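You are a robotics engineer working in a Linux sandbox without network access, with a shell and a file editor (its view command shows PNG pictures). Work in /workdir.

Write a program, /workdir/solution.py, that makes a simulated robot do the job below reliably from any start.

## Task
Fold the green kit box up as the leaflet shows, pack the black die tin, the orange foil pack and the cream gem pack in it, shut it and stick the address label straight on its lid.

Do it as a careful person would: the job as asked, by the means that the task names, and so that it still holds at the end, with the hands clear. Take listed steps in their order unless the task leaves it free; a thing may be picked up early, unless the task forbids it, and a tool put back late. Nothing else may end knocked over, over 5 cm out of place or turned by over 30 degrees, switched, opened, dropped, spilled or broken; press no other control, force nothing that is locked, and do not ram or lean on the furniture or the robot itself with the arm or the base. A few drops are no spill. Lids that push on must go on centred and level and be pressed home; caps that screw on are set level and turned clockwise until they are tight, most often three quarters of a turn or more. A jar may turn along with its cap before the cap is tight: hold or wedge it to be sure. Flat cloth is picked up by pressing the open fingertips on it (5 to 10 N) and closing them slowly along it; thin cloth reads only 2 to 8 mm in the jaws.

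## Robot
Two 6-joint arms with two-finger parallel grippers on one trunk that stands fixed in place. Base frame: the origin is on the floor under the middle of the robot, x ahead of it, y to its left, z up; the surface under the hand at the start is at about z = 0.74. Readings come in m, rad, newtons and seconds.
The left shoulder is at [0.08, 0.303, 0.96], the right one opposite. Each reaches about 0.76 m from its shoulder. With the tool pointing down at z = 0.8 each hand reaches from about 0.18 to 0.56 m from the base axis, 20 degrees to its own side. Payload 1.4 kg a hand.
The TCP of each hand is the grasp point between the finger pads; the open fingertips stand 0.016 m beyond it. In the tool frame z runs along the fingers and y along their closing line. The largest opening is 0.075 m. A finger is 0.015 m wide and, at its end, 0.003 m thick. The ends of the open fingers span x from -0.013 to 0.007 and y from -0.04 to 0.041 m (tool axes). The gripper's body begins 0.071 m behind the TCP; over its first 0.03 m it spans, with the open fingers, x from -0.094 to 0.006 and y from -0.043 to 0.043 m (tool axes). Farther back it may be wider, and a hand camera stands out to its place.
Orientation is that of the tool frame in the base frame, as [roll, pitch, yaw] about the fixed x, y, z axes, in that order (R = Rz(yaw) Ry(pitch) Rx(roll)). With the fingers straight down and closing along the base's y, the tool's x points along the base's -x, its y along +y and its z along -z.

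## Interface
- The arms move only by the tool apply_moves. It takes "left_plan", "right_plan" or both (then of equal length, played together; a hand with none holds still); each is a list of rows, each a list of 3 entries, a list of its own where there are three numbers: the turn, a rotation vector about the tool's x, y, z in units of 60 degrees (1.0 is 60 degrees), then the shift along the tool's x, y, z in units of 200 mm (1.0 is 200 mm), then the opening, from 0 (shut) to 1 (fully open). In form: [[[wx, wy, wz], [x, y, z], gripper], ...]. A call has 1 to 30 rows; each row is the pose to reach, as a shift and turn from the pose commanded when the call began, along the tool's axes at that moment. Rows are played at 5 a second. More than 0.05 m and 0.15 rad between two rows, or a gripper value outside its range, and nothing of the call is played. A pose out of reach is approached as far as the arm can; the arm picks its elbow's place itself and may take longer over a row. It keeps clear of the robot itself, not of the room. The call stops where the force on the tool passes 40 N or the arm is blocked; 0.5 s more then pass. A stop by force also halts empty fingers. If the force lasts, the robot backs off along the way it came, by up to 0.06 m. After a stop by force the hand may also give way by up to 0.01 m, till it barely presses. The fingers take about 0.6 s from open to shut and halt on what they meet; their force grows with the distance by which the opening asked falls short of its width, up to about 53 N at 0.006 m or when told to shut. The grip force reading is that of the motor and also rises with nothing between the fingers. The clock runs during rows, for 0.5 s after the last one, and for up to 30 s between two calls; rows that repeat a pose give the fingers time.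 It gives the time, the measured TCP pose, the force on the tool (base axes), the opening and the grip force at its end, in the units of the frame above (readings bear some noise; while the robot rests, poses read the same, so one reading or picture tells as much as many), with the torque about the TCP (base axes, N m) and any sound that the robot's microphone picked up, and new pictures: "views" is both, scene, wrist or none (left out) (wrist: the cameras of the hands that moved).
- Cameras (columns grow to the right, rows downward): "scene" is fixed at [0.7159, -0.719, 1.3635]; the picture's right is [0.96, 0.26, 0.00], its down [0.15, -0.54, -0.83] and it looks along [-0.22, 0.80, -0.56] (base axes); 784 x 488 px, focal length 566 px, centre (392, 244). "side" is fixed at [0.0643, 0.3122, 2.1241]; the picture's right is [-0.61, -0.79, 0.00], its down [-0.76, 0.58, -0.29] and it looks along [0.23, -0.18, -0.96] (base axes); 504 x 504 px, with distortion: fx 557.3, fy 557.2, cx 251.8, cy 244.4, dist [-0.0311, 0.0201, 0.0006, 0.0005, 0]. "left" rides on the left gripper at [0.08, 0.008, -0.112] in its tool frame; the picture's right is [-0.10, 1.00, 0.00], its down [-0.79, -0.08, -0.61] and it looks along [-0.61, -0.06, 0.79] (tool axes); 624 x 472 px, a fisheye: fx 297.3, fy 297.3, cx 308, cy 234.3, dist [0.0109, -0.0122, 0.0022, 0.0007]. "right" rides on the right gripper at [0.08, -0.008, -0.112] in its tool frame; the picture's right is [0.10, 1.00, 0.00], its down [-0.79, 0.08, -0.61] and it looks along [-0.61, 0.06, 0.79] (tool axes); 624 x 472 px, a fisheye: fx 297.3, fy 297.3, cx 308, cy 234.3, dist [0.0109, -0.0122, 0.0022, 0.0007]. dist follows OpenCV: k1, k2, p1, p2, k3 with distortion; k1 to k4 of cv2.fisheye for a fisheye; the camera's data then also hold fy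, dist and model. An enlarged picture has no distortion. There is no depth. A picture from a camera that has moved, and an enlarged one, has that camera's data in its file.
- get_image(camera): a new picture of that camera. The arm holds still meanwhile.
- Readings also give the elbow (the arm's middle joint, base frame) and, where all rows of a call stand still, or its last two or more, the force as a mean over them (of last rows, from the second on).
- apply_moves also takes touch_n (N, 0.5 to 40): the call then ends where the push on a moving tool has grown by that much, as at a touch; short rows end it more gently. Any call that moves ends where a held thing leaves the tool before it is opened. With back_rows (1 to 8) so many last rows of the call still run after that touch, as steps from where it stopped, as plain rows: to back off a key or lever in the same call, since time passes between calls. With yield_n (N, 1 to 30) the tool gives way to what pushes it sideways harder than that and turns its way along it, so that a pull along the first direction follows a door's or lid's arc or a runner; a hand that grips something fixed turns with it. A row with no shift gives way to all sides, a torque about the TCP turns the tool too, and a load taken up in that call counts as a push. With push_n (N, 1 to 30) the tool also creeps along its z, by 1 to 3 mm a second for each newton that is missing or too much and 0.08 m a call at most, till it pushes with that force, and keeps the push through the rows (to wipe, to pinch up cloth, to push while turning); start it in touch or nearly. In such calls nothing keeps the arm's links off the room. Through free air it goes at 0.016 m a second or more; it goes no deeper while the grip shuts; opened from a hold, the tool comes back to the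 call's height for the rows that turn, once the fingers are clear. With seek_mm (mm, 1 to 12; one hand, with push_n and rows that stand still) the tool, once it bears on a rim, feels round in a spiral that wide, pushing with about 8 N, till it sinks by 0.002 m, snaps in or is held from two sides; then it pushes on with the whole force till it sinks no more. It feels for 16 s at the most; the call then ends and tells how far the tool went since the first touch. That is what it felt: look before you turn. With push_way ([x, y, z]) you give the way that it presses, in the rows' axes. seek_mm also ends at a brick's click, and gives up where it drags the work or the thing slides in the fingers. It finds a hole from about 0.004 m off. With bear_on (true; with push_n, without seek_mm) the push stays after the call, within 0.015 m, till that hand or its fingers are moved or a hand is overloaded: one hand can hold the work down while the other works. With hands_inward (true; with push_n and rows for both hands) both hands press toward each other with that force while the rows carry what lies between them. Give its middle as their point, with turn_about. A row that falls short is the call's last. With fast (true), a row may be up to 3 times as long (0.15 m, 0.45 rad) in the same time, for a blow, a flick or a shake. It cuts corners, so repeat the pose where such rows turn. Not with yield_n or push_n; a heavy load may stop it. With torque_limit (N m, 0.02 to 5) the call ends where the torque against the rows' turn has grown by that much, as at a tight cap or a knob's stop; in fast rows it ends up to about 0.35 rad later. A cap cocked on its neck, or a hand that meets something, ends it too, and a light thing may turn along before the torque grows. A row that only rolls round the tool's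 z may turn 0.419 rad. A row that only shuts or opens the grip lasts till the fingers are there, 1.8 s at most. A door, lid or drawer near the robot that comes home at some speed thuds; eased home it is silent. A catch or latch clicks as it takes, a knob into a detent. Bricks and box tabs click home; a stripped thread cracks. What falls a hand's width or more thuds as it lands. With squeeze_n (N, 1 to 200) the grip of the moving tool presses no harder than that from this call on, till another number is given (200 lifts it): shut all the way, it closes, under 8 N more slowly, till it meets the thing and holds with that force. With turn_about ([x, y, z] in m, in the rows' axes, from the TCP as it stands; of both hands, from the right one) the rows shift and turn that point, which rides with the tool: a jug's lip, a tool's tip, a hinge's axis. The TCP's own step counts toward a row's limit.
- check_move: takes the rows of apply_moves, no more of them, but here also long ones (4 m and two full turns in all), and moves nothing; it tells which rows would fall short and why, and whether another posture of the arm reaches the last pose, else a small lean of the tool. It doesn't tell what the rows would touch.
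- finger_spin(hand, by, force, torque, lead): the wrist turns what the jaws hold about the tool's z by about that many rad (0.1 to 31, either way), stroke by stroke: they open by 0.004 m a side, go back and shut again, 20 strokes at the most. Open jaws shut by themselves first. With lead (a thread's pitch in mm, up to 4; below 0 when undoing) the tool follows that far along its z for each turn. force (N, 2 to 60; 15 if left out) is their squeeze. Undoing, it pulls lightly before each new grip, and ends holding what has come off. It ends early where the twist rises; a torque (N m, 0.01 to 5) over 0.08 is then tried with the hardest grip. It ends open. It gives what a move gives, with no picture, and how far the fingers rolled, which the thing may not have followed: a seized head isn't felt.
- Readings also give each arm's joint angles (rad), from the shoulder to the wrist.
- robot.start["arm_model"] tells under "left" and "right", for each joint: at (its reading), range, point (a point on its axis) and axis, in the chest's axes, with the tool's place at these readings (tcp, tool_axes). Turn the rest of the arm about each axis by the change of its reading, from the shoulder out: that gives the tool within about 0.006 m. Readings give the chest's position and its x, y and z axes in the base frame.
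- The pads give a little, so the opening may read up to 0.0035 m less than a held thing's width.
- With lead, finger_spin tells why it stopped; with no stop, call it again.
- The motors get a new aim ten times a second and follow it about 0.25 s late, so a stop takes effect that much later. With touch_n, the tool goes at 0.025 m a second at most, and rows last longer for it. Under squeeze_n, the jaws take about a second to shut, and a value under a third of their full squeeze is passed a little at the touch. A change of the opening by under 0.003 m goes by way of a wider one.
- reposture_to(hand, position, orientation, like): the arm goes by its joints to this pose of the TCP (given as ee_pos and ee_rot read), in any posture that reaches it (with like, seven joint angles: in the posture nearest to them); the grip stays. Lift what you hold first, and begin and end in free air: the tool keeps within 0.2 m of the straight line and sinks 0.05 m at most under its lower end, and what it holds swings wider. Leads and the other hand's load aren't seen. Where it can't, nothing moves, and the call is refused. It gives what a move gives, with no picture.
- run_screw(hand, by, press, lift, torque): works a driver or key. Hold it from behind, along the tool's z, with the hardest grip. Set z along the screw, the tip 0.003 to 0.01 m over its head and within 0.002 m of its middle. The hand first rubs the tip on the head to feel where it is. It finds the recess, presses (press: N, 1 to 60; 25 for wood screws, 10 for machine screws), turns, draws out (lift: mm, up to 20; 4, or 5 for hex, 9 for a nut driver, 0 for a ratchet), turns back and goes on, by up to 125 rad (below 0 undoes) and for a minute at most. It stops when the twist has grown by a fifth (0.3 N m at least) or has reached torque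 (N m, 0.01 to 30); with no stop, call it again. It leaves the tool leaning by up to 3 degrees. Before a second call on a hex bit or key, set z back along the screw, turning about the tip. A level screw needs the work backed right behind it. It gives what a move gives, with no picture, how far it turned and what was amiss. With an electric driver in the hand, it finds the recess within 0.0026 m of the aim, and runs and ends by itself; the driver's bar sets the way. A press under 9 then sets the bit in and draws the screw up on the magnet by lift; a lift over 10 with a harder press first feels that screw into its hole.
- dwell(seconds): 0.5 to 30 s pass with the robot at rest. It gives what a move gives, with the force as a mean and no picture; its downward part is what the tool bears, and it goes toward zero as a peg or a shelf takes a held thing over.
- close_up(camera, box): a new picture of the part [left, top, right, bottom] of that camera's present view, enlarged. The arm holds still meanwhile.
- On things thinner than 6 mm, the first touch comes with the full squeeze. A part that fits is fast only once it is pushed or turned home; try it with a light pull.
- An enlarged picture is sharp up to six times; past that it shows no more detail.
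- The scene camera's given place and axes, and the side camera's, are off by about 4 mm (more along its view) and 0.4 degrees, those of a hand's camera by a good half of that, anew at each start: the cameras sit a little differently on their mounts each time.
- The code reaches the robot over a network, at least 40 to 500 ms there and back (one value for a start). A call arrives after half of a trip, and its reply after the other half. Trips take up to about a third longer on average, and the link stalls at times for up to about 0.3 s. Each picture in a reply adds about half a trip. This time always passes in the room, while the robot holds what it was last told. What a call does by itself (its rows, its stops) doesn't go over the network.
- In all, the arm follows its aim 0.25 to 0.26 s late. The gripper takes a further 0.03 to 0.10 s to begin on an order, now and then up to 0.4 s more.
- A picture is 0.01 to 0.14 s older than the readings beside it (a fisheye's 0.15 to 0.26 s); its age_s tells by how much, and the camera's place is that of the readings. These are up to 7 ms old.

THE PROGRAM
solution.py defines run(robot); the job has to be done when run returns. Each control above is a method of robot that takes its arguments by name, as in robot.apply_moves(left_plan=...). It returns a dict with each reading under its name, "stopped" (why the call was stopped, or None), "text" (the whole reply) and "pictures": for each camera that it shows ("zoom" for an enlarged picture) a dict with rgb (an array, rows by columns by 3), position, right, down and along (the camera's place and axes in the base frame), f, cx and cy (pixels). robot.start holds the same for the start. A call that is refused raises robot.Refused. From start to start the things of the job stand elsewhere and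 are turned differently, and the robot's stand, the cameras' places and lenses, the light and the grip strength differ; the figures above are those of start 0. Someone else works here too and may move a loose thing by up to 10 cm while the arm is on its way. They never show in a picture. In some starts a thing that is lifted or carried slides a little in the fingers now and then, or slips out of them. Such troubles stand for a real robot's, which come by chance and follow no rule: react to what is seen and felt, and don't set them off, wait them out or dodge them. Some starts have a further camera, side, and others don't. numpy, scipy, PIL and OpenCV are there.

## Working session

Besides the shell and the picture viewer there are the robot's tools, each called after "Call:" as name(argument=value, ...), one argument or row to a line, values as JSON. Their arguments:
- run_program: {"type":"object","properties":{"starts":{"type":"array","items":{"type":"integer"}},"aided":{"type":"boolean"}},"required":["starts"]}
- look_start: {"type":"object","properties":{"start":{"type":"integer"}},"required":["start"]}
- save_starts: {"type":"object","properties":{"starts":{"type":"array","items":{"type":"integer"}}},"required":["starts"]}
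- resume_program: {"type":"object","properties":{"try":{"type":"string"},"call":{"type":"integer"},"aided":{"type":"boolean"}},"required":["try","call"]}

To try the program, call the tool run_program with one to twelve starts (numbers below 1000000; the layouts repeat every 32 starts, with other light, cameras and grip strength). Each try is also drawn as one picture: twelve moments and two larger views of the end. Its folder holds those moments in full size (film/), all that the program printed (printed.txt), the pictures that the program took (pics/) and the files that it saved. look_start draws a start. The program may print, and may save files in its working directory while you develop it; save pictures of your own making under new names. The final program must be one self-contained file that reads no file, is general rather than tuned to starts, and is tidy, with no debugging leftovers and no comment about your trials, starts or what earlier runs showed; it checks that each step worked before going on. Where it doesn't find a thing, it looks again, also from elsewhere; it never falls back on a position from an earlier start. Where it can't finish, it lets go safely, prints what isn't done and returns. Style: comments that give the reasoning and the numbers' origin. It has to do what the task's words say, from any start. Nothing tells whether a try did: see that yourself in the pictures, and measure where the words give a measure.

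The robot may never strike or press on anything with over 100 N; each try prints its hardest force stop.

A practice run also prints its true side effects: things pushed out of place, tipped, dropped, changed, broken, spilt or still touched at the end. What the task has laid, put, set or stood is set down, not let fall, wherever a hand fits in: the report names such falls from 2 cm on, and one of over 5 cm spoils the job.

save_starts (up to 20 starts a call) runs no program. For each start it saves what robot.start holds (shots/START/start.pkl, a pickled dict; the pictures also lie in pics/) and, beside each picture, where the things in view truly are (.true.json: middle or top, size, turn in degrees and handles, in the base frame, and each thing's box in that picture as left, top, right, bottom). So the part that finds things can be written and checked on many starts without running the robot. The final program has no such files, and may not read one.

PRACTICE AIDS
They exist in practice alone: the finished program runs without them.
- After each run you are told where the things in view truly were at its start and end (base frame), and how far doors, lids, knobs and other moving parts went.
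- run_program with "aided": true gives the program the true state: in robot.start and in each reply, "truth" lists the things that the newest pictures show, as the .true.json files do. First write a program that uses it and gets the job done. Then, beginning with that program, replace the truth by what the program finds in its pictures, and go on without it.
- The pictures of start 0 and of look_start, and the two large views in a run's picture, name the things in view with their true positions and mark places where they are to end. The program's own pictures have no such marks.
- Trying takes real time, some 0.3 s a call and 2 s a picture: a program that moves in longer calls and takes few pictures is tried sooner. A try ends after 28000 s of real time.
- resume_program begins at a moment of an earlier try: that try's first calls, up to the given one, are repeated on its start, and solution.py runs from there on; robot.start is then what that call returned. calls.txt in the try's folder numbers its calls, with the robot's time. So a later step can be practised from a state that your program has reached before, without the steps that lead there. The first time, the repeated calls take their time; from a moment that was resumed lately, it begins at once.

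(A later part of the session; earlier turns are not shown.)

```bash
cd /workdir; cat dev/st.py
```

```text
from drv import *
NEAR=np.array([0,-1.]); X=np.array([1.,0])
def attitude(cam,lean):
    c=np.r_[unit(cam),0]; up=np.array([0,0,1.]); p=np.cross(up,c); l=np.r_[lean,0]
    return rv(-c*rad(l@p))@rv(p*rad(l@c))@np.array([c,np.cross(-up,c),-up]).T
def spot(B,p,lean=(0,0),cam=NEAR,width=0,point=(0,0,16),force=(0,0,0)):
    R=B[:3,:3]@attitude(cam,lean); at=np.array(point)/1000
    return Goal(pose(R,app(B,np.array(p)/1000)-R@at),width/75,B[:3,:3]@np.array(force,float),at)
def side(h): return 1 if h.name=='right' else -1
def other(rig,h): return rig.L if h is rig.R else rig.R
def hand(rig,s): return rig.R if s>0 else rig.L
def aside(rig,h,x=200,y=-20,z=130): return spot(rig.B,(side(h)*x,y,z),(side(h)*10,0))
def rise(rig,h,z=110):
    g=h.goal or Goal(h.aim,h.grip); d=max(0,z/1000+0.74-app(g.T,TIP)[2])
    return g.but(force=(0,0,0)).shifted([0,0,d])
def travel(rig,h,g,z=110):
    """up, across, and to g"""
    d=max(0,z/1000+0.74-app(g.T,TIP)[2])
    return [rise(rig,h,z),g.shifted([0,0,d]),g]
def prise(rig,h,hinge,out,length,cam,top,pitch=0,squeeze=12,down=24,now=0,z=110,seek=False):
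    B=rig.B; out=np.array(out,float); hinge=np.array(hinge,float); cam=np.array(cam,float)
    sg=-np.sign(attitude(cam,(0,0))[:2,1]@out); w0=min(75,length+7)
    def at(b,w,ask,dz=0,f=0,shift=0):
        return spot(B,np.r_[hinge+out*(length-w+shift),3+dz],out*(np.degrees(3/w)-b)+cam*pitch,cam,ask,(min(pitch,6),sg*(w/2+1),16),(0,0,-f))
    def mid(g): return g.but(at=g.at*[1,0,1])
    sh=-3 if seek else 3
    if seek:
        def edge(x,dz,f=0): return spot(B,np.r_[hinge+out*(length+x),dz],out*6,cam,75,(0,-sg*37.5,16),(0,0,-f))
        rig.go({h:travel(rig,h,edge(6,14),z)}); rig.go({h:[edge(6,0,2),edge(-3,0,2)]},step=0.005); rep(rig,h,'edge')
        rig.go({h:[mid(at(0,w0,w0,0,down/2,sh)),mid(at(0,w0,w0,0,down,sh))]})
        hinge=hinge-out*2; sh=-1
    else:
        rig.go({h:travel(rig,h,at(0,w0,w0,14,shift=3),z)})
        rig.go({h:[at(0,w0,w0,0,shift=3),mid(at(0,w0,w0,0,down/2,3)),mid(at(0,w0,w0,0,down,3))]},step=0.007)
    rig.go({h:[mid(at(0,w0,length-8,0,down,sh))]},squeeze_n=squeeze); rep(rig,h,'squeezed'); w=length if rig.dry else h.width*1000
    rig.go({h:[at(b,w,length-8,0,down) for b in np.linspace(0,top,int(top/6)+2)]}); rep(rig,h,'rolled')
    rig.go({h:[at(top,w,75,0,5),at(top,w,75,10),at(top/2,w,75,70)]},squeeze_n=200)
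def holder(rig,h,p,f=0,l=22,cam=NEAR): return spot(rig.B,p,(side(h)*l,0),cam,force=(0,0,-f))
def press(rig,h,p,f=25,z=110,l=22,cam=NEAR):
    rig.go({h:travel(rig,h,holder(rig,h,(*p,16),0,l,cam),z)})
    rig.go({h:[holder(rig,h,(*p,4),0,l,cam),holder(rig,h,(*p,3),f/2,l,cam),holder(rig,h,(*p,2),f,l,cam)]},step=0.006); rep(rig,h,'press')
def elastic(a): return np.minimum(a/10,1)
CREASE=1.8   # N mm per mm of crease
def name(s,n): return ('right ' if s>0 else 'left ')+n
def expect(rig,n,a):
    if rig.dry: rig.ang[n]=a
def fold(rig,h,hinge,out,length,span,cam,to,leans,z=110,r1=None,peek=False,preload=0,z0=1,wait=0,extra=0):
    B=rig.B; out=np.array(out,float); hinge=np.r_[hinge,1.5]; r1=r1 or length-15
    def at(a,r,dz=0,push=1,fr=0):
        e=np.r_[out*cd(a),sd(a)]; t=np.r_[-out*sd(a),cd(a)]
        l=[np.interp(a,[x[0] for x in leans],[x[1][k] for x in leans]) for k in (0,1)]
        return spot(B,hinge+e*r-t*np.interp(a,[0,40,90],[0,4,8])+[0,0,dz],l,cam,force=t*push*CREASE*span*elastic(a)/r-e*fr)
    rig.go({h:travel(rig,h,at(0,length+8,15),z)})
    rig.go({h:[at(0,length+6,z0),at(0,length-8,z0,fr=preload)]},step=0.006); rep(rig,h,'under')
    arc=np.linspace(0,to,int(to/13)+1)[1:]; path=[at(a,np.interp(a,[10,55],[length-9,r1]),fr=np.interp(a,[25,50],[preload,0])) for a in arc]
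    if extra: path.append(at(to,r1,push=1+extra*r1/(CREASE*span*elastic(to))))
    if peek:
        for part in np.array_split(np.arange(len(arc)),4): rig.go({h:[path[i] for i in part]}); rep(rig,h,round(arc[part[-1]])); look(rig,h.name,True)
    else: rig.go({h:path}); rep(rig,h,'folded')
    if wait: rig.robot.dwell(seconds=wait); rep(rig,h,'waited'); look(rig,h.name,True)
    rig.go({h:[at(a,r1,push=0) for a in np.linspace(to-15,65,4)]+[at(65,r1,55,0)]})
def prise_all(rig):
    for s in (1,-1):
        h=hand(rig,s); rig.busy=('inner wall','wall top','outer wall')
        prise(rig,h,(s*167.4,0),(s,0),73.8,NEAR,42,seek=True); look(rig); expect(rig,name(s,'wall top'),15); rig.busy=('back',)
        prise(rig,h,(s*95,90),(s,0),57.4,NEAR,36,pitch=25,z=60); expect(rig,name(s,'back ear'),12); rig.busy=()
        rig.go({h:[rise(rig,h),aside(rig,h)]})
    look(rig)
def back_ears(rig):
    for s in (1,-1):
        h=hand(rig,s); o=other(rig,h); rig.busy=(name(s,'back ear'),)
        press(rig,o,(-s*42,28),l=20)
        fold(rig,h,(s*95,90),(s,0),57.4,63,NEAR,164,[(0,(s*42,0)),(60,(s*35,0)),(120,(s*25,0))])
        expect(rig,name(s,'back ear'),85); rig.busy=()
        rig.go({h:[rise(rig,h),aside(rig,h)],o:[rise(rig,o),aside(rig,o)]}); look(rig)
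def front_wall(rig):
    h=rig.L; o=rig.R; rig.busy=('front',)
    for k in range(2):
        prise(rig,h,(-40,-61.5),NEAR,69.4,-X,36 if k else 24,pitch=10,squeeze=14,down=26,z=60 if k else 110)
    look(rig); press(rig,o,(55,30))
    fold(rig,h,(-40,-61.5),NEAR,69.4,190,-X,146,[(0,(-15,-5)),(60,(-20,-15)),(120,(-25,-15))],preload=4,z0=2,wait=6,extra=5)
    expect(rig,'front wall',90); rig.busy=()
    rig.go({h:[rise(rig,h)],o:[rise(rig,o),aside(rig,o)]}); look(rig)

from box import unfold
def yaw_of(B): return np.arctan2(B[1,0],B[0,0])
def wrap(a): return (a+np.pi)%(2*np.pi)-np.pi
def drag(rig,turn,shift,f=8):
    W=pose(rz(-np.pi/2),rig.B[:3,3]); sh=W[:3,:3].T@np.r_[shift,0]*1000
    def at(h,t,z,down=0,pull=0):
        p=lambda t: rz(turn*(t-0.5))@[side(h)*115,0,0]+sh*t
        u=unit(p(t+0.01)-p(t))
        return spot(W,p(t)+[0,0,z],(side(h)*20,-10),force=u*pull-[0,0,down])
    rig.go({h:travel(rig,h,at(h,0,14),40) for h in rig.hands})
    rig.go({h:[at(h,0,3),at(h,0,2,f)] for h in rig.hands},step=0.006)
    rig.go({h:[at(h,t,2,f,0.6*f) for t in np.linspace(0,1,7)]+[at(h,1,3,f/3),at(h,1,25)] for h in rig.hands},step=0.015)
def place(rig,x,y):
    for k in range(12):
        e=wrap(-np.pi/2-yaw_of(rig.B)); d=np.array([x,y])-rig.B[:2,3]
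        if abs(e)<rad(3) and np.abs(d).max()<0.008 or rig.dry and k: break
        drag(rig,np.clip(2*e,-1.1,1.1),1.9*d*min(1,0.05/np.linalg.norm(d))); look(rig)
    if rig.dry: rig.B=pose(rz(-np.pi/2),[x,y,0.74])
def pinch(rig,h,g,gap=30,squeeze=200,z=110,back=35):
    up=g.but(grip=gap/75); pre=up.shifted(-g.T[:3,2]*back/1000)
    rig.go({h:travel(rig,h,pre,z)+[up]})
    rig.go({h:[g.but(grip=0)]},squeeze_n=squeeze); rep(rig,h,'pinched')
def unpinch(rig,h,gap=22,back=45):
    g=h.goal.but(grip=gap/75,force=(0,0,0)); rig.go({h:[g,g,g.shifted(-g.T[:3,2]*back/1000)]},squeeze_n=200)
def front_ear(rig,s,to=153):
    h=hand(rig,s); o=other(rig,h); B=rig.B; rig.busy=('front wall',)
    a0=rig.ang['front wall']; F=unfold({'front wall':a0})['front wall']
    rig.go({h:[rise(rig,h),aside(rig,h)]}); pinch(rig,o,spot(B,app(F,(-s*62,-61.5-42,1.5)),(-s*30,a0-90),-s*X))
    rig.busy=(name(s,'front ear'),)
    def at(a,push=1,v=42,r=43,off=0):
        e=np.array([s*cd(a),0,sd(a)]); t=np.array([-s*sd(a),0,cd(a)])
        off+=np.interp(a,[0,60,90,160],[20,14,5,8])
        return spot(B,app(F,(s*95,-61.5-v,1.5)+e*r-t*off),(s*np.interp(a,[0,90],[10,22]),a0-90),force=F[:3,:3]@t*push*CREASE*63/r*elastic(a))
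    rig.go({h:travel(rig,h,at(0,off=8))})
    rig.go({h:[at(a) for a in np.linspace(0,to,13)]}); rep(rig,h,'ear'); look(rig,h.name,True)
    rig.go({h:[at(a,0) for a in np.linspace(to-15,70,4)]+[at(70,0,110)]})
    expect(rig,name(s,'front ear'),85); rig.busy=('front wall',); unpinch(rig,o); rig.busy=()
    rig.go({h:[rise(rig,h),aside(rig,h)],o:[rise(rig,o),aside(rig,o)]}); look(rig)
def raise_back(rig,h,to=88,half=46):
    o=other(rig,h); B=rig.B; rig.busy=('back ear',)
    def at(k,a,lean,u,v,down=3):
        F=unfold({'back wall':a})['back wall']
        return spot(B,app(F,(side(k)*95.5,61.5+v,1.5+u)),(0,-lean),force=(0,0,-down))
    def turn(k,a0,a1,lean,u,v):
        for a in np.linspace(a0,a1,8)[1:] if rig.dry else ():
            expect(rig,'back wall',a); rig.go({k:[at(k,a,lean+a-a0,u,v)]})
        if not rig.dry: rig.go({k:[at(k,a,lean+a-a0,u,v) for a in np.linspace(a0,a1,8)[1:]]})
        rep(rig,k,'turned'); look(rig)
    pinch(rig,o,at(o,0,5,28,32,0)); turn(o,0,half,5,28,32); B=rig.B; a=rig.ang['back wall']
    pinch(rig,h,at(h,a,a-43,36,32,0),z=140); unpinch(rig,o,back=60)
    rig.go({o:[spot(B,(side(o)*140,-10,120),(side(o)*10,-35)),spot(B,(side(o)*220,-30,110),(side(o)*10,-20))]})
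    turn(h,a,to,a-43,36,32)
    rig.go({h:[h.goal.but(force=(0,0,-9))]}); rep(rig,h,'held'); look(rig); rig.busy=()
def roll(rig,h,y=-12,peek=True):
    s=side(h); B=rig.B; sg=-s*np.sign(attitude(NEAR,(0,0))[0,1]); N=[name(s,n) for n in ('outer wall','wall top','inner wall')]; rig.busy=N
    def at(a,b,c,d,lean,w=0,f=0,off=4,dz=0,pitch=24):
        F=unfold(dict(zip(N,(a,b,c))))[N[2]]; p=app(F,(s*(174.1+d),y,1.5-off))+[0,0,dz]
        if w is None: w=min(75,101-s*p[0])
        return spot(B,p,(s*lean,-pitch),NEAR,w,(0,sg*(w/2+1),16),F[:3,2]*f)
    rig.go({h:travel(rig,h,at(0,0,0,76,32,off=0,dz=15,pitch=10))})
    rig.go({h:[at(0,0,0,74,32,off=0,dz=1,pitch=10),at(0,0,0,58,32,off=0,dz=1,pitch=10)]},step=0.006); rep(rig,h,'under')
    parts=[[at(8,10,0,57,32,f=1,pitch=10),at(20,15,0,54,30,f=2,pitch=14),at(35,15,1,52,26,f=2,pitch=18),at(50,16,2,50,22,f=2),at(65,18,2,50,18,f=2),at(78,20,3,50,14,f=2),at(90,24,4,50,10,f=3)],
      [at(90,38,6,50,8,f=4),at(90,54,7,50,5,f=4),at(90,70,8,50,2,f=4),at(90,82,8,50,0,f=4),at(90,82,8,50,0,75,f=4)],
      [at(90,88,18,50,0,70,f=4),at(90,88,32,48,0,None,f=4)],[at(90,88,48,46,0,None,f=4),at(90,88,64,44,0,None,f=4)]]
    for p in parts:
        rig.go({h:p}); rep(rig,h,'roll'); look(rig,'side',True)
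    g=spot(B,(s*95,y,27),(0,-24))
    rig.go({h:[g.but(grip=16/75),g.but(grip=0)]},hold=1,squeeze_n=200); rep(rig,h,'shut'); look(rig,'side',True); view(rig)
    for n in N: expect(rig,n,90)
```

```bash
cd /workdir; cat dev/base.py dev/mot.py dev/mot2.py dev/drv.py
```

```text
import numpy as np, cv2, pickle, json, time
from scipy.spatial.transform import Rotation as Rot
np.set_printoptions(precision=4, suppress=True, linewidth=200)

def rv(v): return Rot.from_rotvec(v).as_matrix()
def logr(R): return Rot.from_matrix(R).as_rotvec()
def rz(a): return rv([0,0,a])
def pose(R=None,p=None):
    T=np.eye(4)
    if R is not None: T[:3,:3]=R
    if p is not None: T[:3,3]=p
    return T
def inv(T): return pose(T[:3,:3].T,-T[:3,:3].T@T[:3,3])
def app(T,P): return np.asarray(P)@T[:3,:3].T+T[:3,3]
def unit(v): v=np.asarray(v,float); return v/np.linalg.norm(v)
def read_pose(r,h): return pose(Rot.from_euler('xyz',r[h+'_ee_rot']).as_matrix(),r[h+'_ee_pos'])
def cam_pose(c):
    U,_,V=np.linalg.svd(np.array([c['right'],c['down'],c['along']]).T)
    return pose(U@V,c['position'])
def project(c,q):
    """points in camera axes -> pixels"""
    q=np.asarray(q,float); m=c.get('model')
    if m=='fisheye':
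        r=np.hypot(q[...,0],q[...,1]); t=np.arctan2(r,q[...,2]); k=c['dist']; t2=t*t
        d=t*(1+t2*(k[0]+t2*(k[1]+t2*(k[2]+t2*k[3]))))
        xy=q[...,:2]*(d/np.maximum(r,1e-9))[...,None]
    else:
        xy=q[...,:2]/np.maximum(q[...,2:],1e-6)
        if m=='radial':
            k=c['dist']; x,y=xy[...,0],xy[...,1]; r2=np.minimum(x*x+y*y,4)
            g=1+r2*(k[0]+r2*(k[1]+r2*k[4]))
            xy=np.stack([x*g+2*k[2]*x*y+k[3]*(r2+2*x*x),y*g+k[2]*(r2+2*y*y)+2*k[3]*x*y],-1)
    return xy*[c['f'],c.get('fy',c['f'])]+[c['cx'],c['cy']]
def load(p):
    d=json.load(open(p+'.json')); d={k:(np.array(v) if isinstance(v,list) else v) for k,v in d.items()}
    d['rgb']=cv2.imread(p+'.png')[...,::-1].copy(); return d

J6=[0,1,3,4,5,6]
class Kin:
    def __init__(s,m,chest):
        s.q0=np.array(m['at'])[J6]; s.lim=np.array(m['range'])[J6]
        s.pt=np.array(m['point'])[J6]+chest; ax=np.array(m['axis'])[J6]; s.ax=ax/np.linalg.norm(ax,axis=1)[:,None]
        U,_,V=np.linalg.svd(np.array(m['tool_axes']).T); s.T0=pose(U@V,np.array(m['tcp'])+chest)
        s.K=[np.array([[0,-a[2],a[1]],[a[2],0,-a[0]],[-a[1],a[0],0]]) for a in s.ax]; s.K2=[k@k for k in s.K]
    def fk(s,q,jac=False):
        R=np.eye(3); p=np.zeros(3); A=np.empty((6,3)); P=np.empty((6,3))
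        for i in range(6):
            A[i]=R@s.ax[i]; P[i]=R@s.pt[i]+p
            d=q[i]-s.q0[i]; Ri=np.eye(3)+np.sin(d)*s.K[i]+(1-np.cos(d))*s.K2[i]
            R=R@Ri; p=P[i]-R@s.pt[i]
        T=pose(R,p)@s.T0
        if jac: return T,np.vstack([np.cross(A,T[:3,3]-P).T,A.T]),P
        return T
    def ik(s,T,q,n=40):
        q=np.array(q,float)
        for _ in range(n):
            F,J,_p=s.fk(q,True); e=np.r_[T[:3,3]-F[:3,3],0.2*logr(T[:3,:3]@F[:3,:3].T)]
            if np.linalg.norm(e)<1e-5: break
            J[3:]*=0.2
            dq=J.T@np.linalg.solve(J@J.T+1e-5*np.eye(6),e); dq*=min(1,0.4/np.abs(dq).max())
            q=np.clip(q+dq,s.lim[:,0],s.lim[:,1])
        return q,np.linalg.norm(e)
def joints(r,h): return np.array(r[h+'_joint angles'])[J6]
DOWN=np.diag([-1.,1,-1])
def down(yaw=0,tilt=0,roll=0):
    """fingers down; yaw (deg) about the vertical, tilt>0 points the fingers away from the camera side, roll about the tool's x"""
    return rz(np.radians(yaw))@rv([0,-np.radians(tilt),0])@rv([np.radians(roll),0,0])@DOWN
from base import *
def dT(x): return pose(rv(x[:3]),x[3:6])
def between(A,B,t): return pose(A[:3,:3]@rv(logr(A[:3,:3].T@B[:3,:3])*t),A[:3,3]+(B[:3,3]-A[:3,3])*t)
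def gravity(k,q):
    T,J,P=k.fk(q,True); A=J[3:].T
    pts=[(P[1]+P[2])/2,P[2],(P[2]+P[3])/2,P[3],P[4],P[5],app(T,[-0.03,0,-0.09])]; m=[0.6,0.6,0.5,0.45,0.4,0.4,0.6]; first=[1,1,2,2,3,4,5]
    tau=np.zeros(6)
    for p,mm,f in zip(pts,m,first):
        tau[:f+1]+=(A[:f+1]*np.cross(p-P[:f+1],[0,0,-9.81*mm])).sum(1)
    return tau
class Hand:
    def __init__(s,name,start,model,chest):
        s.name=name; s.kin=Kin(model[name],chest); s.cal=np.zeros(30); s.update(start); s.cmd=s.read.copy(); s.qc=s.q.copy(); s.grip=min(1.0,start[name+'_width']/0.075)
    def update(s,r):
        s.read=read_pose(r,s.name); s.q=joints(r,s.name); s.width=r[s.name+'_width']; s.force=np.array(r[s.name+'_wrist_force'])
    def true_of(s,q):
        y=s.cal; tau=gravity(s.kin,q); P=s.kin.fk(q+y[:6]+y[12:18]*tau+y[18:24]*np.tanh(tau/0.1))
        return pose(None,s.kin.pt[0])@dT(y[24:30])@pose(None,-s.kin.pt[0])@P
    @property
    def pose(s): return s.true_of(s.q)@inv(s.kin.fk(s.q))@s.read
    @property
    def aim(s): return s.true_of(s.qc)
    def solve(s,T,q):
        for _ in range(3):
            G=T@inv(s.true_of(q))@s.kin.fk(q); q,e=s.kin.ik(G,q)
        return G,q,e
class Rig:
    def __init__(s,robot,model=None,chest=None):
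        s.robot=robot; st=robot.start; s.r=st
        model=model or st['arm_model']; chest=np.array(st['chest position']) if chest is None else chest
        s.L=Hand('left',st,model,chest); s.R=Hand('right',st,model,chest); s.hands=[s.L,s.R]
    def take(s,r):
        s.r=r
        for h in s.hands: h.update(r)
        return r
    def move(s,paths,step=0.04,turn=0.14,hold=0,**opt):
        """paths: {hand:[pose or (pose,grip)]}, equal lengths, true poses"""
        n=len(next(iter(paths.values()))); seq={h:[] for h in paths}; cur={h:(h.aim,h.grip) for h in paths}
        for i in range(n):
            nxt={h:(p[i] if isinstance(p[i],tuple) else (p[i],cur[h][1])) for h,p in paths.items()}
            k=int(max(1,*[np.ceil(max(np.linalg.norm(nxt[h][0][:3,3]-cur[h][0][:3,3])/step,np.linalg.norm(logr(cur[h][0][:3,:3].T@nxt[h][0][:3,:3]))/turn)-1e-6) for h in paths]))
            for h in paths: seq[h]+=[(between(cur[h][0],nxt[h][0],j/k),cur[h][1]+(nxt[h][1]-cur[h][1])*j/k) for j in range(1,k+1)]
            cur=nxt
        sol={}
        for h in paths:
            seq[h]+=[seq[h][-1]]*hold; q=h.qc; sol[h]=[]
            for T,g in seq[h]:
                G,q,e=h.solve(T,q)
                if e>1e-3: raise RuntimeError(f'{h.name} cannot reach {T[:3,3]} {e} {q}')
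                sol[h].append((G,q,g))
        n=len(sol[h]); qs=[[x[1:] for x in sol[k]] if k in sol else [(k.qc,k.grip)]*n for k in s.hands]
        g=min(gap(s.L.kin,a,s.R.kin,b) for a,b in zip(*qs))
        if g[0]<0.012: print('    gap',round(g[0]*1000),g[1])
        for a in range(0,n,30):
            plan={}
            for h in paths:
                plan[h.name+'_plan']=[[(logr((inv(h.cmd)@G)[:3,:3])/np.radians(60)).tolist(),((inv(h.cmd)@G)[:3,3]/0.2).tolist(),float(np.clip(g,0,1))] for G,q,g in sol[h][a:a+30]]
            r=s.take(s.robot.apply_moves(**plan,**opt))
            for h in paths: h.cmd,h.qc,h.grip=sol[h][a:a+30][-1]
            extra=[l for l in r['text'].split('\n') if not l.startswith(('left_','right_','chest','clock','truth')) and 'joints allow' not in l and 'stops so far' not in l]
            if any(extra): print('   ',extra)
            if r['stopped'] or 'push_n' in opt or 'yield_n' in opt or 'out of reach' in r['text']:
                for h in paths: h.cmd=h.read.copy(); h.qc=h.q.copy()
                if r['stopped']: break
        return r
    def repost(s,h,T):
        G,q,e=h.solve(T,h.q)
        r=s.take(s.robot.reposture_to(hand=h.name,position=G[:3,3].tolist(),orientation=Rot.from_matrix(G[:3,:3]).as_euler('xyz').tolist()))
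        h.cmd=G; h.qc=q; return r
_T=np.array([[-12,61,22,13],[-23,93,-4,10],[-1,64,-48,12],[-61,54,-49,9],[-97,31,-87,15],[-18,37,-100,11],[-43,11,-116,9],[-53,12,-188,58],[20,18,-113,8],[23,2,-167,12],[136,13,-126,0],[90,0,-126,15],[0,0,0,15],[0,30,-20,15]])/1000
_T=np.vstack([_T,_T*[1,-1,1,1]])
def balls(k,q,g):
    T=_T.copy(); f=np.abs(T[:,1])>0.05; T[f,1]-=np.sign(T[f,1])*(1-g)*0.0375
    F,J,P=k.fk(q,True); w=[P[2]+(P[3]-P[2])*u for u in (.7,.85,1)]+[(P[3]+app(F,[-.044,0,-.166]))/2]
    return np.vstack([app(F,T[:,:3]),w]),np.r_[_T[:,3],.045,.07,.068,.043]
def gap(kl,ql,kr,qr):
    a,r=balls(kl,*ql); b,_=balls(kr,*qr)
    d=np.linalg.norm(a[:,None]-b,axis=-1)-r[:,None]-r; i,j=np.unravel_index(d.argmin(),d.shape); n=len(_T)
    return d.min(),[int(k%(n//2)) if k<n else 'w%d'%(k-n) for k in (i,j)]
from mot import *
STIFF=np.array([370,370,370,19,16,12.])
TIP=np.array([0,0,0.016])
class Goal:
    def __init__(s,T,grip=None,force=(0,0,0),at=TIP): s.T=T; s.grip=grip; s.force=np.array(force,float); s.at=np.array(at,float)
    def toward(s,o,t): 
        at=s.at if not o.force.any() else o.at if not s.force.any() else s.at+(o.at-s.at)*t
        return Goal(between(s.T,o.T,t),s.grip+(o.grip-s.grip)*t,s.force+(o.force-s.force)*t,at)
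    def shifted(s,d): return Goal(pose(None,d)@s.T,s.grip,s.force,s.at)
    def but(s,**k):
        g=Goal(s.T,s.grip,s.force,s.at)
        for a,b in k.items(): setattr(g,a,b if a=='grip' else np.array(b,float))
        return g
def apart(A,B): return np.linalg.norm(A[:3,3]-B[:3,3]),np.linalg.norm(logr(A[:3,:3].T@B[:3,:3]))
class Rig2(Rig):
    def __init__(s,*a):
        super().__init__(*a)
        for h in s.hands: h.goal=None
    def command(s,h,g,q):
        G,q,e=h.solve(g.T,q)
        if e>1e-3: raise RuntimeError(f'{h.name} cannot reach {g.T[:3,3]} {e:.3f} {q}')
        if g.force.any():
            F,J,_=h.kin.fk(q,True); G=h.kin.fk(q+J.T@np.r_[g.force,np.cross(F[:3,:3]@g.at,g.force)]/STIFF)
        return G,q,g
    def go(s,paths,step=0.04,turn=0.13,hold=0,**opt):
        n=max(len(p) for p in paths.values()); sol={}
        for h in paths: sol[h]=[(h.cmd,h.qc,h.goal or Goal(h.aim,h.grip))]
        for i in range(n):
            cur={h:sol[h][-1] for h in paths}; nxt={h:p[min(i,len(p)-1)] for h,p in paths.items()}
            nxt={h:g if g.grip is not None else g.but(grip=cur[h][2].grip) for h,g in nxt.items()}
            d=np.max([apart(cur[h][2].T,nxt[h].T) for h in paths],0); k=max(1,int(np.ceil(max(d[0]/step,d[1]/turn)-1e-6)))
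            while True:
                part={h:[cur[h]] for h in paths}
                for h in paths:
                    for j in range(1,k+1): part[h].append(s.command(h,cur[h][2].toward(nxt[h],j/k),part[h][-1][1]))
                d=np.max([apart(a[0],b[0]) for p in part.values() for a,b in zip(p,p[1:])],0)
                if d[0]<0.049 and d[1]<0.148: break
                k+=1
                if k>80: raise RuntimeError('jump')
            for h in paths: sol[h]+=part[h][1:]
        for h in paths: sol[h]=sol[h][1:]+sol[h][-1:]*hold
        n=len(sol[h]); qs=[[(x[1],x[2].grip) for x in sol[k]] if k in sol else [(k.qc,k.grip)]*n for k in s.hands]
        g=min((gap(s.L.kin,a,s.R.kin,b) for a,b in zip(*qs)),key=lambda x:x[0])
        if g[0]<0.012: print('    gap',round(g[0]*1000),g[1])
        if getattr(s,'watch',None): s.watch(sol)
        for a in range(0,n,30):
            plan={}
            for h in paths:
                plan[h.name+'_plan']=[[(logr((inv(h.cmd)@G)[:3,:3])/np.radians(60)).tolist(),((inv(h.cmd)@G)[:3,3]/0.2).tolist(),float(np.clip(g.grip,0,1))] for G,q,g in sol[h][a:a+30]]
            r=s.take(s.robot.apply_moves(**plan,**opt))
            for h in paths: h.cmd,h.qc,h.goal=sol[h][a:a+30][-1]; h.grip=h.goal.grip
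            extra=[l[:200] for l in r['text'].split('\n') if not l.startswith(('left_','right_','chest','clock','truth')) and 'joints allow' not in l and 'stops so far' not in l]
            if any(extra): print('   ',extra)
            if r['stopped'] or 'out of reach' in r['text']:
                for h in (s.hands if r['stopped'] else paths): h.cmd=h.read.copy(); h.qc=h.q.copy(); h.goal=None
                if r['stopped']: break
        return r
    def repost(s,h,g):
        r=super().repost(h,g.T); h.goal=None; return r
from exp import *
from mot2 import *
import copy
class Count:
    """counts the calls, as calls.txt does"""
    def __init__(s,robot,n=0): s.robot=robot; s.n=n; s.start=robot.start; s.Refused=robot.Refused
    def __getattr__(s,k):
        f=getattr(s.robot,k)
        def g(**a): s.n+=1; return f(**a)
        return g
def mkrig(robot,ck=None):
    dry=isinstance(robot,Dry)
    if not dry: quiet()
    s=pickle.load(open('/workdir/shots/5/start.pkl','rb'))
    rig=Rig2(Count(robot),s['arm_model'],np.array(s['chest position'])); cal5(rig); rig.dry=dry; rig.B=B5; rig.ang={}
    rig.busy=()
    if dry:
        from clear import clearance
        def watch(sol):
            for h,rows in sol.items():
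                m={}
                for G,q,g in rows:
                    for k,v in clearance(inv(rig.B)@g.T,g.grip*75,rig.ang).items(): m[k]=min(m.get(k,99),v)
                bad={f'{k[0]}/{k[1]}':round(v) for k,v in m.items() if v<5 and not any(b in k[1] for b in rig.busy) and not (k[0]=='tip' and k[1]=='floor')}
                if bad: print('  call',rig.robot.n+1,sys._getframe(2).f_code.co_name,sys._getframe(2).f_lineno,h.name,bad)
        rig.watch=watch
    if ck:
        d=pickle.load(open(ck,'rb')); rig.robot.n=d['n']; rig.B=d['B']; rig.ang=d['ang']
        for h in rig.hands:
            h.cmd,h.qc,h.grip,h.goal=d[h.name]
            if dry:
                j=np.zeros(7); j[J6]=h.qc; robot.r[h.name+'_joint angles']=j; robot.put(h.name,h.cmd,h.grip); h.update(robot.r)
    return rig
def checkpoint(rig,name):
    print('== checkpoint',name,'call',rig.robot.n,'t',rig.r['clock'])
    if not rig.dry: pickle.dump(dict(n=rig.robot.n,B=rig.B,ang=rig.ang,**{h.name:(h.cmd,h.qc,h.grip,h.goal) for h in rig.hands}),open(name+'.pkl','wb'))
def look(rig,cam='side',keep=False):
    r=rig.robot.get_image(camera=cam); a=angles(r); old=dict(rig.ang); rig.ang.update(a)
    if 'box' in a and not keep:
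        t=[t for t in r['truth'] if t['name']=='green kit box'][0]
        rig.B=pose(rz(rad(a['box'][1]+0.37)),[*a['box'][0][:2],0.74])
    if not rig.dry: print('  ang',{k:v for k,v in a.items() if k=='box' or abs(v-old.get(k,0))>1.2})
    return a
def where(h,B):
    return app(inv(B)@h.pose,h.goal.at if h.goal else TIP)*1000
def rep(rig,h,msg=''):
    if rig.dry: return
    B=rig.B; g=h.goal or Goal(h.pose); p=(app(inv(B)@g.T,g.at)*1000)
    print(msg,h.name[0],'goal',p.round(0),'err',(where(h,B)-p).round(1),'rot',np.degrees(B[:3,:3].T@logr(h.pose[:3,:3]@g.T[:3,:3].T)).round(1),'F',(B[:3,:3].T@h.force).round(0),'w',round(h.width*1000,1))
def view(rig,cam='scene',at=(0,0,30),half=0.17):
    if not rig.dry: snap(rig,cam,app(rig.B,np.array(at)/1000),half)
def check(rig,paths,show=False):
    plan={}
    for h,p in paths.items():
        q=h.qc; rows=[]
        for g in p:
            try: G,q,_=rig.command(h,g,q)
            except RuntimeError: return 'ik'
            D=inv(h.cmd)@G; rows.append([(logr(D[:3,:3])/rad(60)).tolist(),(D[:3,3]/0.2).tolist(),float(g.grip)])
        plan[h.name+'_plan']=rows
    r=rig.robot.check_move(**plan)
    if show: print(r.keys(),r['text'])
    return r['text']
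```

```bash
cd /workdir; cat dev/box.py dev/clear.py dev/exp.py
```

```text
from base import *
# name: parent, point on the crease, direction away from it, outline of the right half or of the right-hand panel (mm)
def both(half): return half+[(-x,y) for x,y in half[::-1]]
PANELS={'floor':(None,(0,0),(0,1),both([(98.4,-61.5),(98.4,61.5)])),
 'front wall':('floor',(0,-61.5),(0,-1),both([(0.1,-120.4),(7.4,-123.5),(10.5,-130.9),(95,-130.9),(95,-61.5)])),
 'back wall':('floor',(0,61.5),(0,1),both([(95,61.5),(95,128.5),(88,130.5)])),
 'lid':('back wall',(0,130.5),(0,1),both([(86.8,130.5),(86.8,250.2)])),
 'tuck flap':('lid',(0,250.2),(0,1),both([(82.1,250.2),(82.2,292.1),(78.6,302.5),(71.4,308.8),(62.7,312)]))}
for s,n in ((1,'right '),(-1,'left ')):
    for name,parent,p,outline in (
      ('front ear','front wall',(95,-95),[(95,-128.9),(127.9,-126.6),(152.6,-112.9),(152.5,-69),(149,-65),(95,-65)]),
      ('back ear','back wall',(95,95),[(95,65),(149,65),(152.4,69),(152.3,112.1),(127.3,125.7),(95,128.5)]),
      ('outer wall','floor',(98.4,0),[(98.4,-61.5),(105,-63.2),(167.4,-62.8),(167.4,62.6),(105,62.8),(98.4,61.5)]),
      ('wall top',n+'outer wall',(167.4,0),[(167.4,-59),(174.1,-58.6),(174.1,58.4),(167.4,58.8)]),
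      ('inner wall',n+'wall top',(174.1,0),[(174.1,-58.6),(241.2,-55.7),(241.2,-42),(245,-41),(245,-23),(241.2,-22),(241.2,22),(245,23),(245,41),(241.2,42),(241.2,55.7),(174.1,58.4)]),
      ('lid wing','lid',(86.8,190),[(86.8,130.5),(99.7,135.8),(110.9,141.4),(123.5,152),(135.9,167),(146.8,183.7),(146.8,221.8),(86.8,243)])):
        PANELS[n+name]=(parent,(s*p[0],p[1]),(s,0),[(s*x,y) for x,y in outline])
def unfold(ang):
    """pose of each panel: carries its points in the flat blank to where they stand (mm, box axes)"""
    T={}
    for n,(parent,p,out,_) in PANELS.items():
        if parent is None: T[n]=np.eye(4); continue
        R=rv(np.array([out[1],-out[0],0])*np.radians(ang.get(n,0))); p=np.r_[p,1.5]
        T[n]=T[parent]@pose(R,p-R@p)
    return T
from box import *
from scipy.ndimage import distance_transform_edt
GR={}
for n,(_,_,_,o) in PANELS.items():
    m=np.ones((640,700),np.uint8); cv2.fillPoly(m,[np.round(np.array(o)+[350,230]).astype(np.int32)],0); GR[n]=distance_transform_edt(m)
def cloud(w,right):
    P={'tip':[],'finger':[],'body':[],'cam':[]}
    for z in np.arange(16,-70,-4.):
        xg=np.interp(-z,[-16,10,27,40,52],[-6.5,-28,-45,-60,-94]); t=np.interp(-z,[-16,12,55],[2.5,6.5,24])
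        for x in np.linspace(xg,6,int((6-xg)/4)+2):
            for y in (w/2,w/2+t/2,w/2+t): P['tip' if z>-14 else 'finger']+=[(x,y,z),(x,-y,z)]
    def block(k,x,y,z):
        g=np.stack(np.meshgrid(*[np.linspace(a,b,int(abs(b-a)/5)+2) for a,b in (x,y,z)]),-1).reshape(-1,3)
        P[k]+=list(g[((g==g.min(0))|(g==g.max(0))).any(1)])
    block('body',(-94,6),(-45,45),(-101,-71)); block('body',(-80,-10),(-35,35),(-200,-101)); block('cam',(78,107),(-25,25),(-142,-108)); block('cam',(0,80),(-8,8),(-135,-120))
    return {k:np.array(v) for k,v in P.items()}
CL={}
def clearance(T,w,ang):
    """T: tool pose in box axes (m)"""
    w=int(round(w/2)*2)
    if w not in CL: CL[w]=cloud(w,0)
    T=T.copy(); T[:3,3]*=1000; F=unfold(ang); out={}
    for k,P in CL[w].items():
        Pb=app(T,P)
        if k!='tip': out[k,'table']=Pb[:,2].min()
        for n,M in F.items():
            q=app(inv(M),Pb); near=np.abs(q[:,2]-1.5)<15
            if near.any():
                q=q[near]; d=GR[n][np.clip(q[:,1]+230.5,0,639).astype(int),np.clip(q[:,0]+350.5,0,699).astype(int)]
                out[k,n]=(np.hypot(d,np.maximum(0,np.abs(q[:,2]-1.5)-1.5))).min()
    return out
from mot import *
import os
rad=np.radians
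def cal5(rig):
    d=np.radians
    rig.L.cal=np.r_[d([-0.63,0.12,0.12,0.69,-1.36,0.8]),d([-0.03,-0.01,-0.01]),[-0.0002,0.0019,-0.001],d([0,0.02,0.06,0.22,0.07,-0.02]),d([0,0,0,0.17,0.07,-0.17]),d([0.34,-0.82,0.02]),[0.0024,0.0013,-0.0008]]
    rig.R.cal=np.r_[d([-0.1,-0.65,0.45,-2.27,-1.58,-1.69]),d([-0.07,0.11,0.04]),[0.001,0.0008,0.002],d([0,0.04,0,0.16,-0.03,0]),d([0,-0.02,0.01,0.2,0.09,0.02]),d([-0.13,-0.24,0]),[-0.0061,-0.0021,-0.0002]]
def mkrig(robot):
    s=pickle.load(open('/workdir/shots/5/start.pkl','rb'))
    rig=Rig(robot,s['arm_model'],np.array(s['chest position'])); cal5(rig); return rig
B5=pose(rz(np.radians(-84)+0.0064),[0.387,0.028,0.740])
def angles(r):
    o={}
    for t in r.get('truth',[]):
        if 'now' in t: o[t['name'][14:]]=t['now']
        elif t['name']=='green kit box': o['box']=(t['centre'],t['yaw'],t['tilt'])
    return o
def snap(rig,cam='scene',at=(0.39,0.028,0.78),half=0.2):
    c=rig.robot.start['pictures'].get(cam) if 'pictures' in rig.robot.start and cam in rig.robot.start['pictures'] else pickle.load(open('/workdir/shots/5/start.pkl','rb'))['pictures'][cam]
    q=app(inv(cam_pose(c)),at); uv=project(c,q); w=half/q[2]*c['f']; H,W=c['rgb'].shape[:2]; h=w*H/W
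    r=rig.robot.close_up(camera=cam,box=[int(max(0,uv[0]-w)),int(max(0,uv[1]-h)),int(min(W,uv[0]+w)),int(min(H,uv[1]+h))])
    print('  snap',angles(r)); return r
def tip(B,p,R,pt=(0,0,16)):
    """tool pose with tool point pt (mm) at box point p (mm); R in world axes"""
    return pose(R,app(B,np.array(p)/1000)-R@(np.array(pt)/1000))
def rep(rig,h,B,msg='',pt=(0,0,16)):
    print(msg,h.name,'t',rig.r['clock'],'tip',(app(inv(B)@h.pose,np.array(pt)/1000)*1000).round(1),'aim',(app(inv(B)@h.aim,np.array(pt)/1000)*1000).round(1),'F',(B[:3,:3].T@h.force).round(1),'w',h.width,rig.r['stopped'])
def ori(z,x):
    z=unit(z); x=unit(np.array(x,float)-z*(z@x)); return np.array([x,np.cross(z,x),z]).T
def P(B,p,z,x,pt=(0,0,16)): return tip(B,p,B[:3,:3]@ori(z,x),pt)
def sd(a): return np.sin(rad(a))
def cd(a): return np.cos(rad(a))
def ang(rig,*names,cam='side'):
    r=rig.robot.get_image(camera=cam); a=angles(r); print('  ang',{k:v for k,v in a.items() if k=='box' or abs(v)>0.25})
import sys
def quiet(): sys.stdout=open('log.txt','w',buffering=1)
def lean(v):
    """tool z for a wrist that leans by |v| degrees toward the horizontal direction v"""
    v=np.array(v,float); a=np.linalg.norm(v); d=v/max(a,1e-9); return np.array([-d[0]*sd(a),-d[1]*sd(a),-cd(a)])
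def Q(B,p,v,cam,pt=(0,0,16)): return P(B,p,lean(v),np.array(list(cam)+[0])[:3],pt)
class Dry:
    """stand-in robot that goes exactly where it is told"""
    Refused=Exception
    def __init__(s):
        s.start=pickle.load(open('/workdir/shots/5/start.pkl','rb')); s.r=dict(s.start); s.r.update(text='',stopped=None,truth=[])
        s.k={h:Kin(s.start['arm_model'][h],np.array(s.start['chest position'])) for h in ('left','right')}
    def put(s,h,T,g=None):
        q,e=s.k[h].ik(T,joints(s.r,h),100); j=np.zeros(7); j[J6]=q
        if e>1e-3: print('   DRY unreachable',h,T[:3,3],e,q)
        s.r[h+'_joint angles']=j; s.r[h+'_ee_pos']=T[:3,3]; s.r[h+'_ee_rot']=Rot.from_matrix(T[:3,:3]).as_euler('xyz')
        if g is not None: s.r[h+'_width']=g*0.075
    def apply_moves(s,**k):
        for h in ('left','right'):
            T=read_pose(s.r,h)
            for w,p,g in k.get(h+'_plan',[]): s.put(h,T@pose(rv(np.array(w)*np.radians(60)),np.array(p)*0.2),g)
        return dict(s.r)
    def reposture_to(s,hand,position,orientation,**k): s.put(hand,pose(Rot.from_euler('xyz',orientation).as_matrix(),position)); return dict(s.r)
    def get_image(s,**k): return dict(s.r)
    close_up=dwell=get_image
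def hold(B,s,p,l=42): return (Q(B,p,(s*l,0),(0,-1),(0,0,16)),0)
class Panel:
    def __init__(s,B,hinge,out,length,cam,side=(0,0)): s.B=B; s.hinge=np.array(hinge,float); s.out=np.array(out,float); s.n=length; s.cam=cam; s.side=np.array(side,float)
    def at(s,th,r,l=12,dz=0,side=0,w=32):
        v=s.out*l+s.side*side; sg=np.sign(ori(lean(v),np.r_[s.cam,0])[:2,1]@s.out); s.pt=(0,sg*(w/2+1),16)
        return (Q(s.B,np.r_[s.hinge+s.out*r*cd(th),r*sd(th)+dz],v,s.cam,s.pt),w/75)
def flick(rig,h,p,l=10,inter=18,top=30,dth=15,gap=8):
    rig.move({h:[p.at(0,p.n+gap,l,12)]})
    rig.move({h:[p.at(0,p.n+gap,l,-2)]},step=0.005)
    rig.move({h:[p.at(0,p.n-inter,l,-2)]},step=0.007); rep(rig,h,p.B,pt=p.pt)
    rig.move({h:[p.at(t,p.n-inter,l,(inter)*sd(t)) for t in np.arange(dth,top+1,dth)]+[p.at(top,p.n+20,l),p.at(top,p.n+20,l,10)]},step=0.05); ang(rig,cam=h.name)
```

Call:
resume_program(
  try="031_start5",
  call=10,
  aided=true,
)

```text
start 5: the program ran to its end; ended at 266 s after 110 calls; force stops 0; side effects: kit box right front ear is still touched; kit box left back ear is still touched; kit box right inner is still touched; picture: runs/033_start5/film.png
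truly, at the start (base frame, m): green kit box middle [0.387, 0.028, 0.741], turned -84.0 degrees; black die tin middle [0.506, 0.355, 0.757], turned -84.0 degrees; green kit box inside top [0.391, 0.028, 0.743], turned -84.0 degrees; orange foil pack middle [0.411, 0.351, 0.758], turned -87.0 degrees; cream gem pack middle [0.321, 0.347, 0.757], turned -91.0 degrees; address label middle [0.447, -0.397, 0.815], turned -86.0 degrees; label feeder middle [0.485, -0.394, 0.777], turned -86.0 degrees; green kit box left inner wall middle [0.365, 0.235, 0.741], turned to 0.0 degrees (shut 90.0, open 0.0); green kit box left wall top middle [0.369, 0.198, 0.741], turned to 0.0 degrees (shut 90.0, open 0.0); green kit box left outer wall middle [0.373, 0.16, 0.741], turned to 0.0 degrees (shut 90.0, open 0.0); green kit box left front ear middle [0.28, 0.14, 0.741], turned to -0.0 degrees (shut 90.0, open 0.0); kit goods board middle [0.411, 0.351, 0.744], turned -87.0 degrees; green kit box left back ear middle [0.469, 0.16, 0.741], turned to 0.0 degrees (shut 90.0, open 0.0); green kit box right inner wall middle [0.409, -0.179, 0.741], turned to 0.0 degrees (shut 90.0, open 0.0); green kit box front wall middle [0.292, 0.018, 0.741], turned to 0.0 degrees (shut 90.0, open 0.0); green kit box right wall top middle [0.405, -0.142, 0.741], turned to 0.0 degrees (shut 90.0, open 0.0)
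truly, at the end (base frame, m): green kit box middle [0.387, 0.003, 0.741], turned -93.0 degrees; black die tin middle [0.506, 0.355, 0.757], turned -84.0 degrees; green kit box inside top [0.391, 0.002, 0.743], turned -93.0 degrees; orange foil pack middle [0.411, 0.351, 0.758], turned -87.0 degrees; cream gem pack middle [0.321, 0.347, 0.757], turned -91.0 degrees; address label middle [0.447, -0.397, 0.815], turned -86.0 degrees; green kit box left back ear middle [0.427, 0.095, 0.776], turned to 90.2 degrees (shut 90.0, open 0.0); green kit box right front ear middle [0.344, -0.09, 0.778], turned to 90.7 degrees (shut 90.0, open 0.0); green kit box right inner wall middle [0.379, -0.13, 0.772], turned to 131.3 degrees (shut 90.0, open 0.0); green kit box right outer wall middle [0.379, -0.128, 0.754], turned to 21.3 degrees (shut 90.0, open 0.0); green kit box right back ear middle [0.416, -0.095, 0.776], turned to 89.0 degrees (shut 90.0, open 0.0); green kit box left front ear middle [0.355, 0.101, 0.778], turned to 87.4 degrees (shut 90.0, open 0.0); green kit box left outer wall middle [0.395, 0.135, 0.742], turned to 0.5 degrees (shut 90.0, open 0.0); green kit box right wall top middle [0.377, -0.162, 0.769], turned to 26.7 degrees (shut 90.0, open 0.0); green kit box left wall top middle [0.397, 0.173, 0.742], turned to 0.5 degrees (shut 90.0, open 0.0); green kit box left lid wing middle [0.459, 0.112, 0.871], turned to 0.3 degrees (shut 90.0, open 0.0)
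truly, parts that move: green kit box left inner wall turns from 90 (shut) to 0 (open) degrees: 0 at the start, -0.1 to 38.2 on the way, 14.5 at the end; green kit box left wall top turns from 90 (shut) to 0 (open) degrees: 0 at the start, 0 to 5.5 on the way, 0.5 at the end; green kit box left outer wall turns from 90 (shut) to 0 (open) degrees: 0 at the start, -0.1 to 0.6 on the way, 0.5 at the end; green kit box left front ear turns from 90 (shut) to 0 (open) degrees: -0 at the start, -12.6 to 164.1 on the way, 87.4 at the end; green kit box left back ear turns from 90 (shut) to 0 (open) degrees: 0 at the start, 0 to 156.1 on the way, 90.2 at the end; green kit box right inner wall turns from 90 (shut) to 0 (open) degrees: 0 at the start, 0 to 131.6 on the way, 131.3 at the end; green kit box front wall turns from 90 (shut) to 0 (open) degrees: 0 at the start, 0 to 141.1 on the way, 82.3 at the end; green kit box right wall top turns from 90 (shut) to 0 (open) degrees: 0 at the start, -0.1 to 36.7 on the way, 26.7 at the end
```

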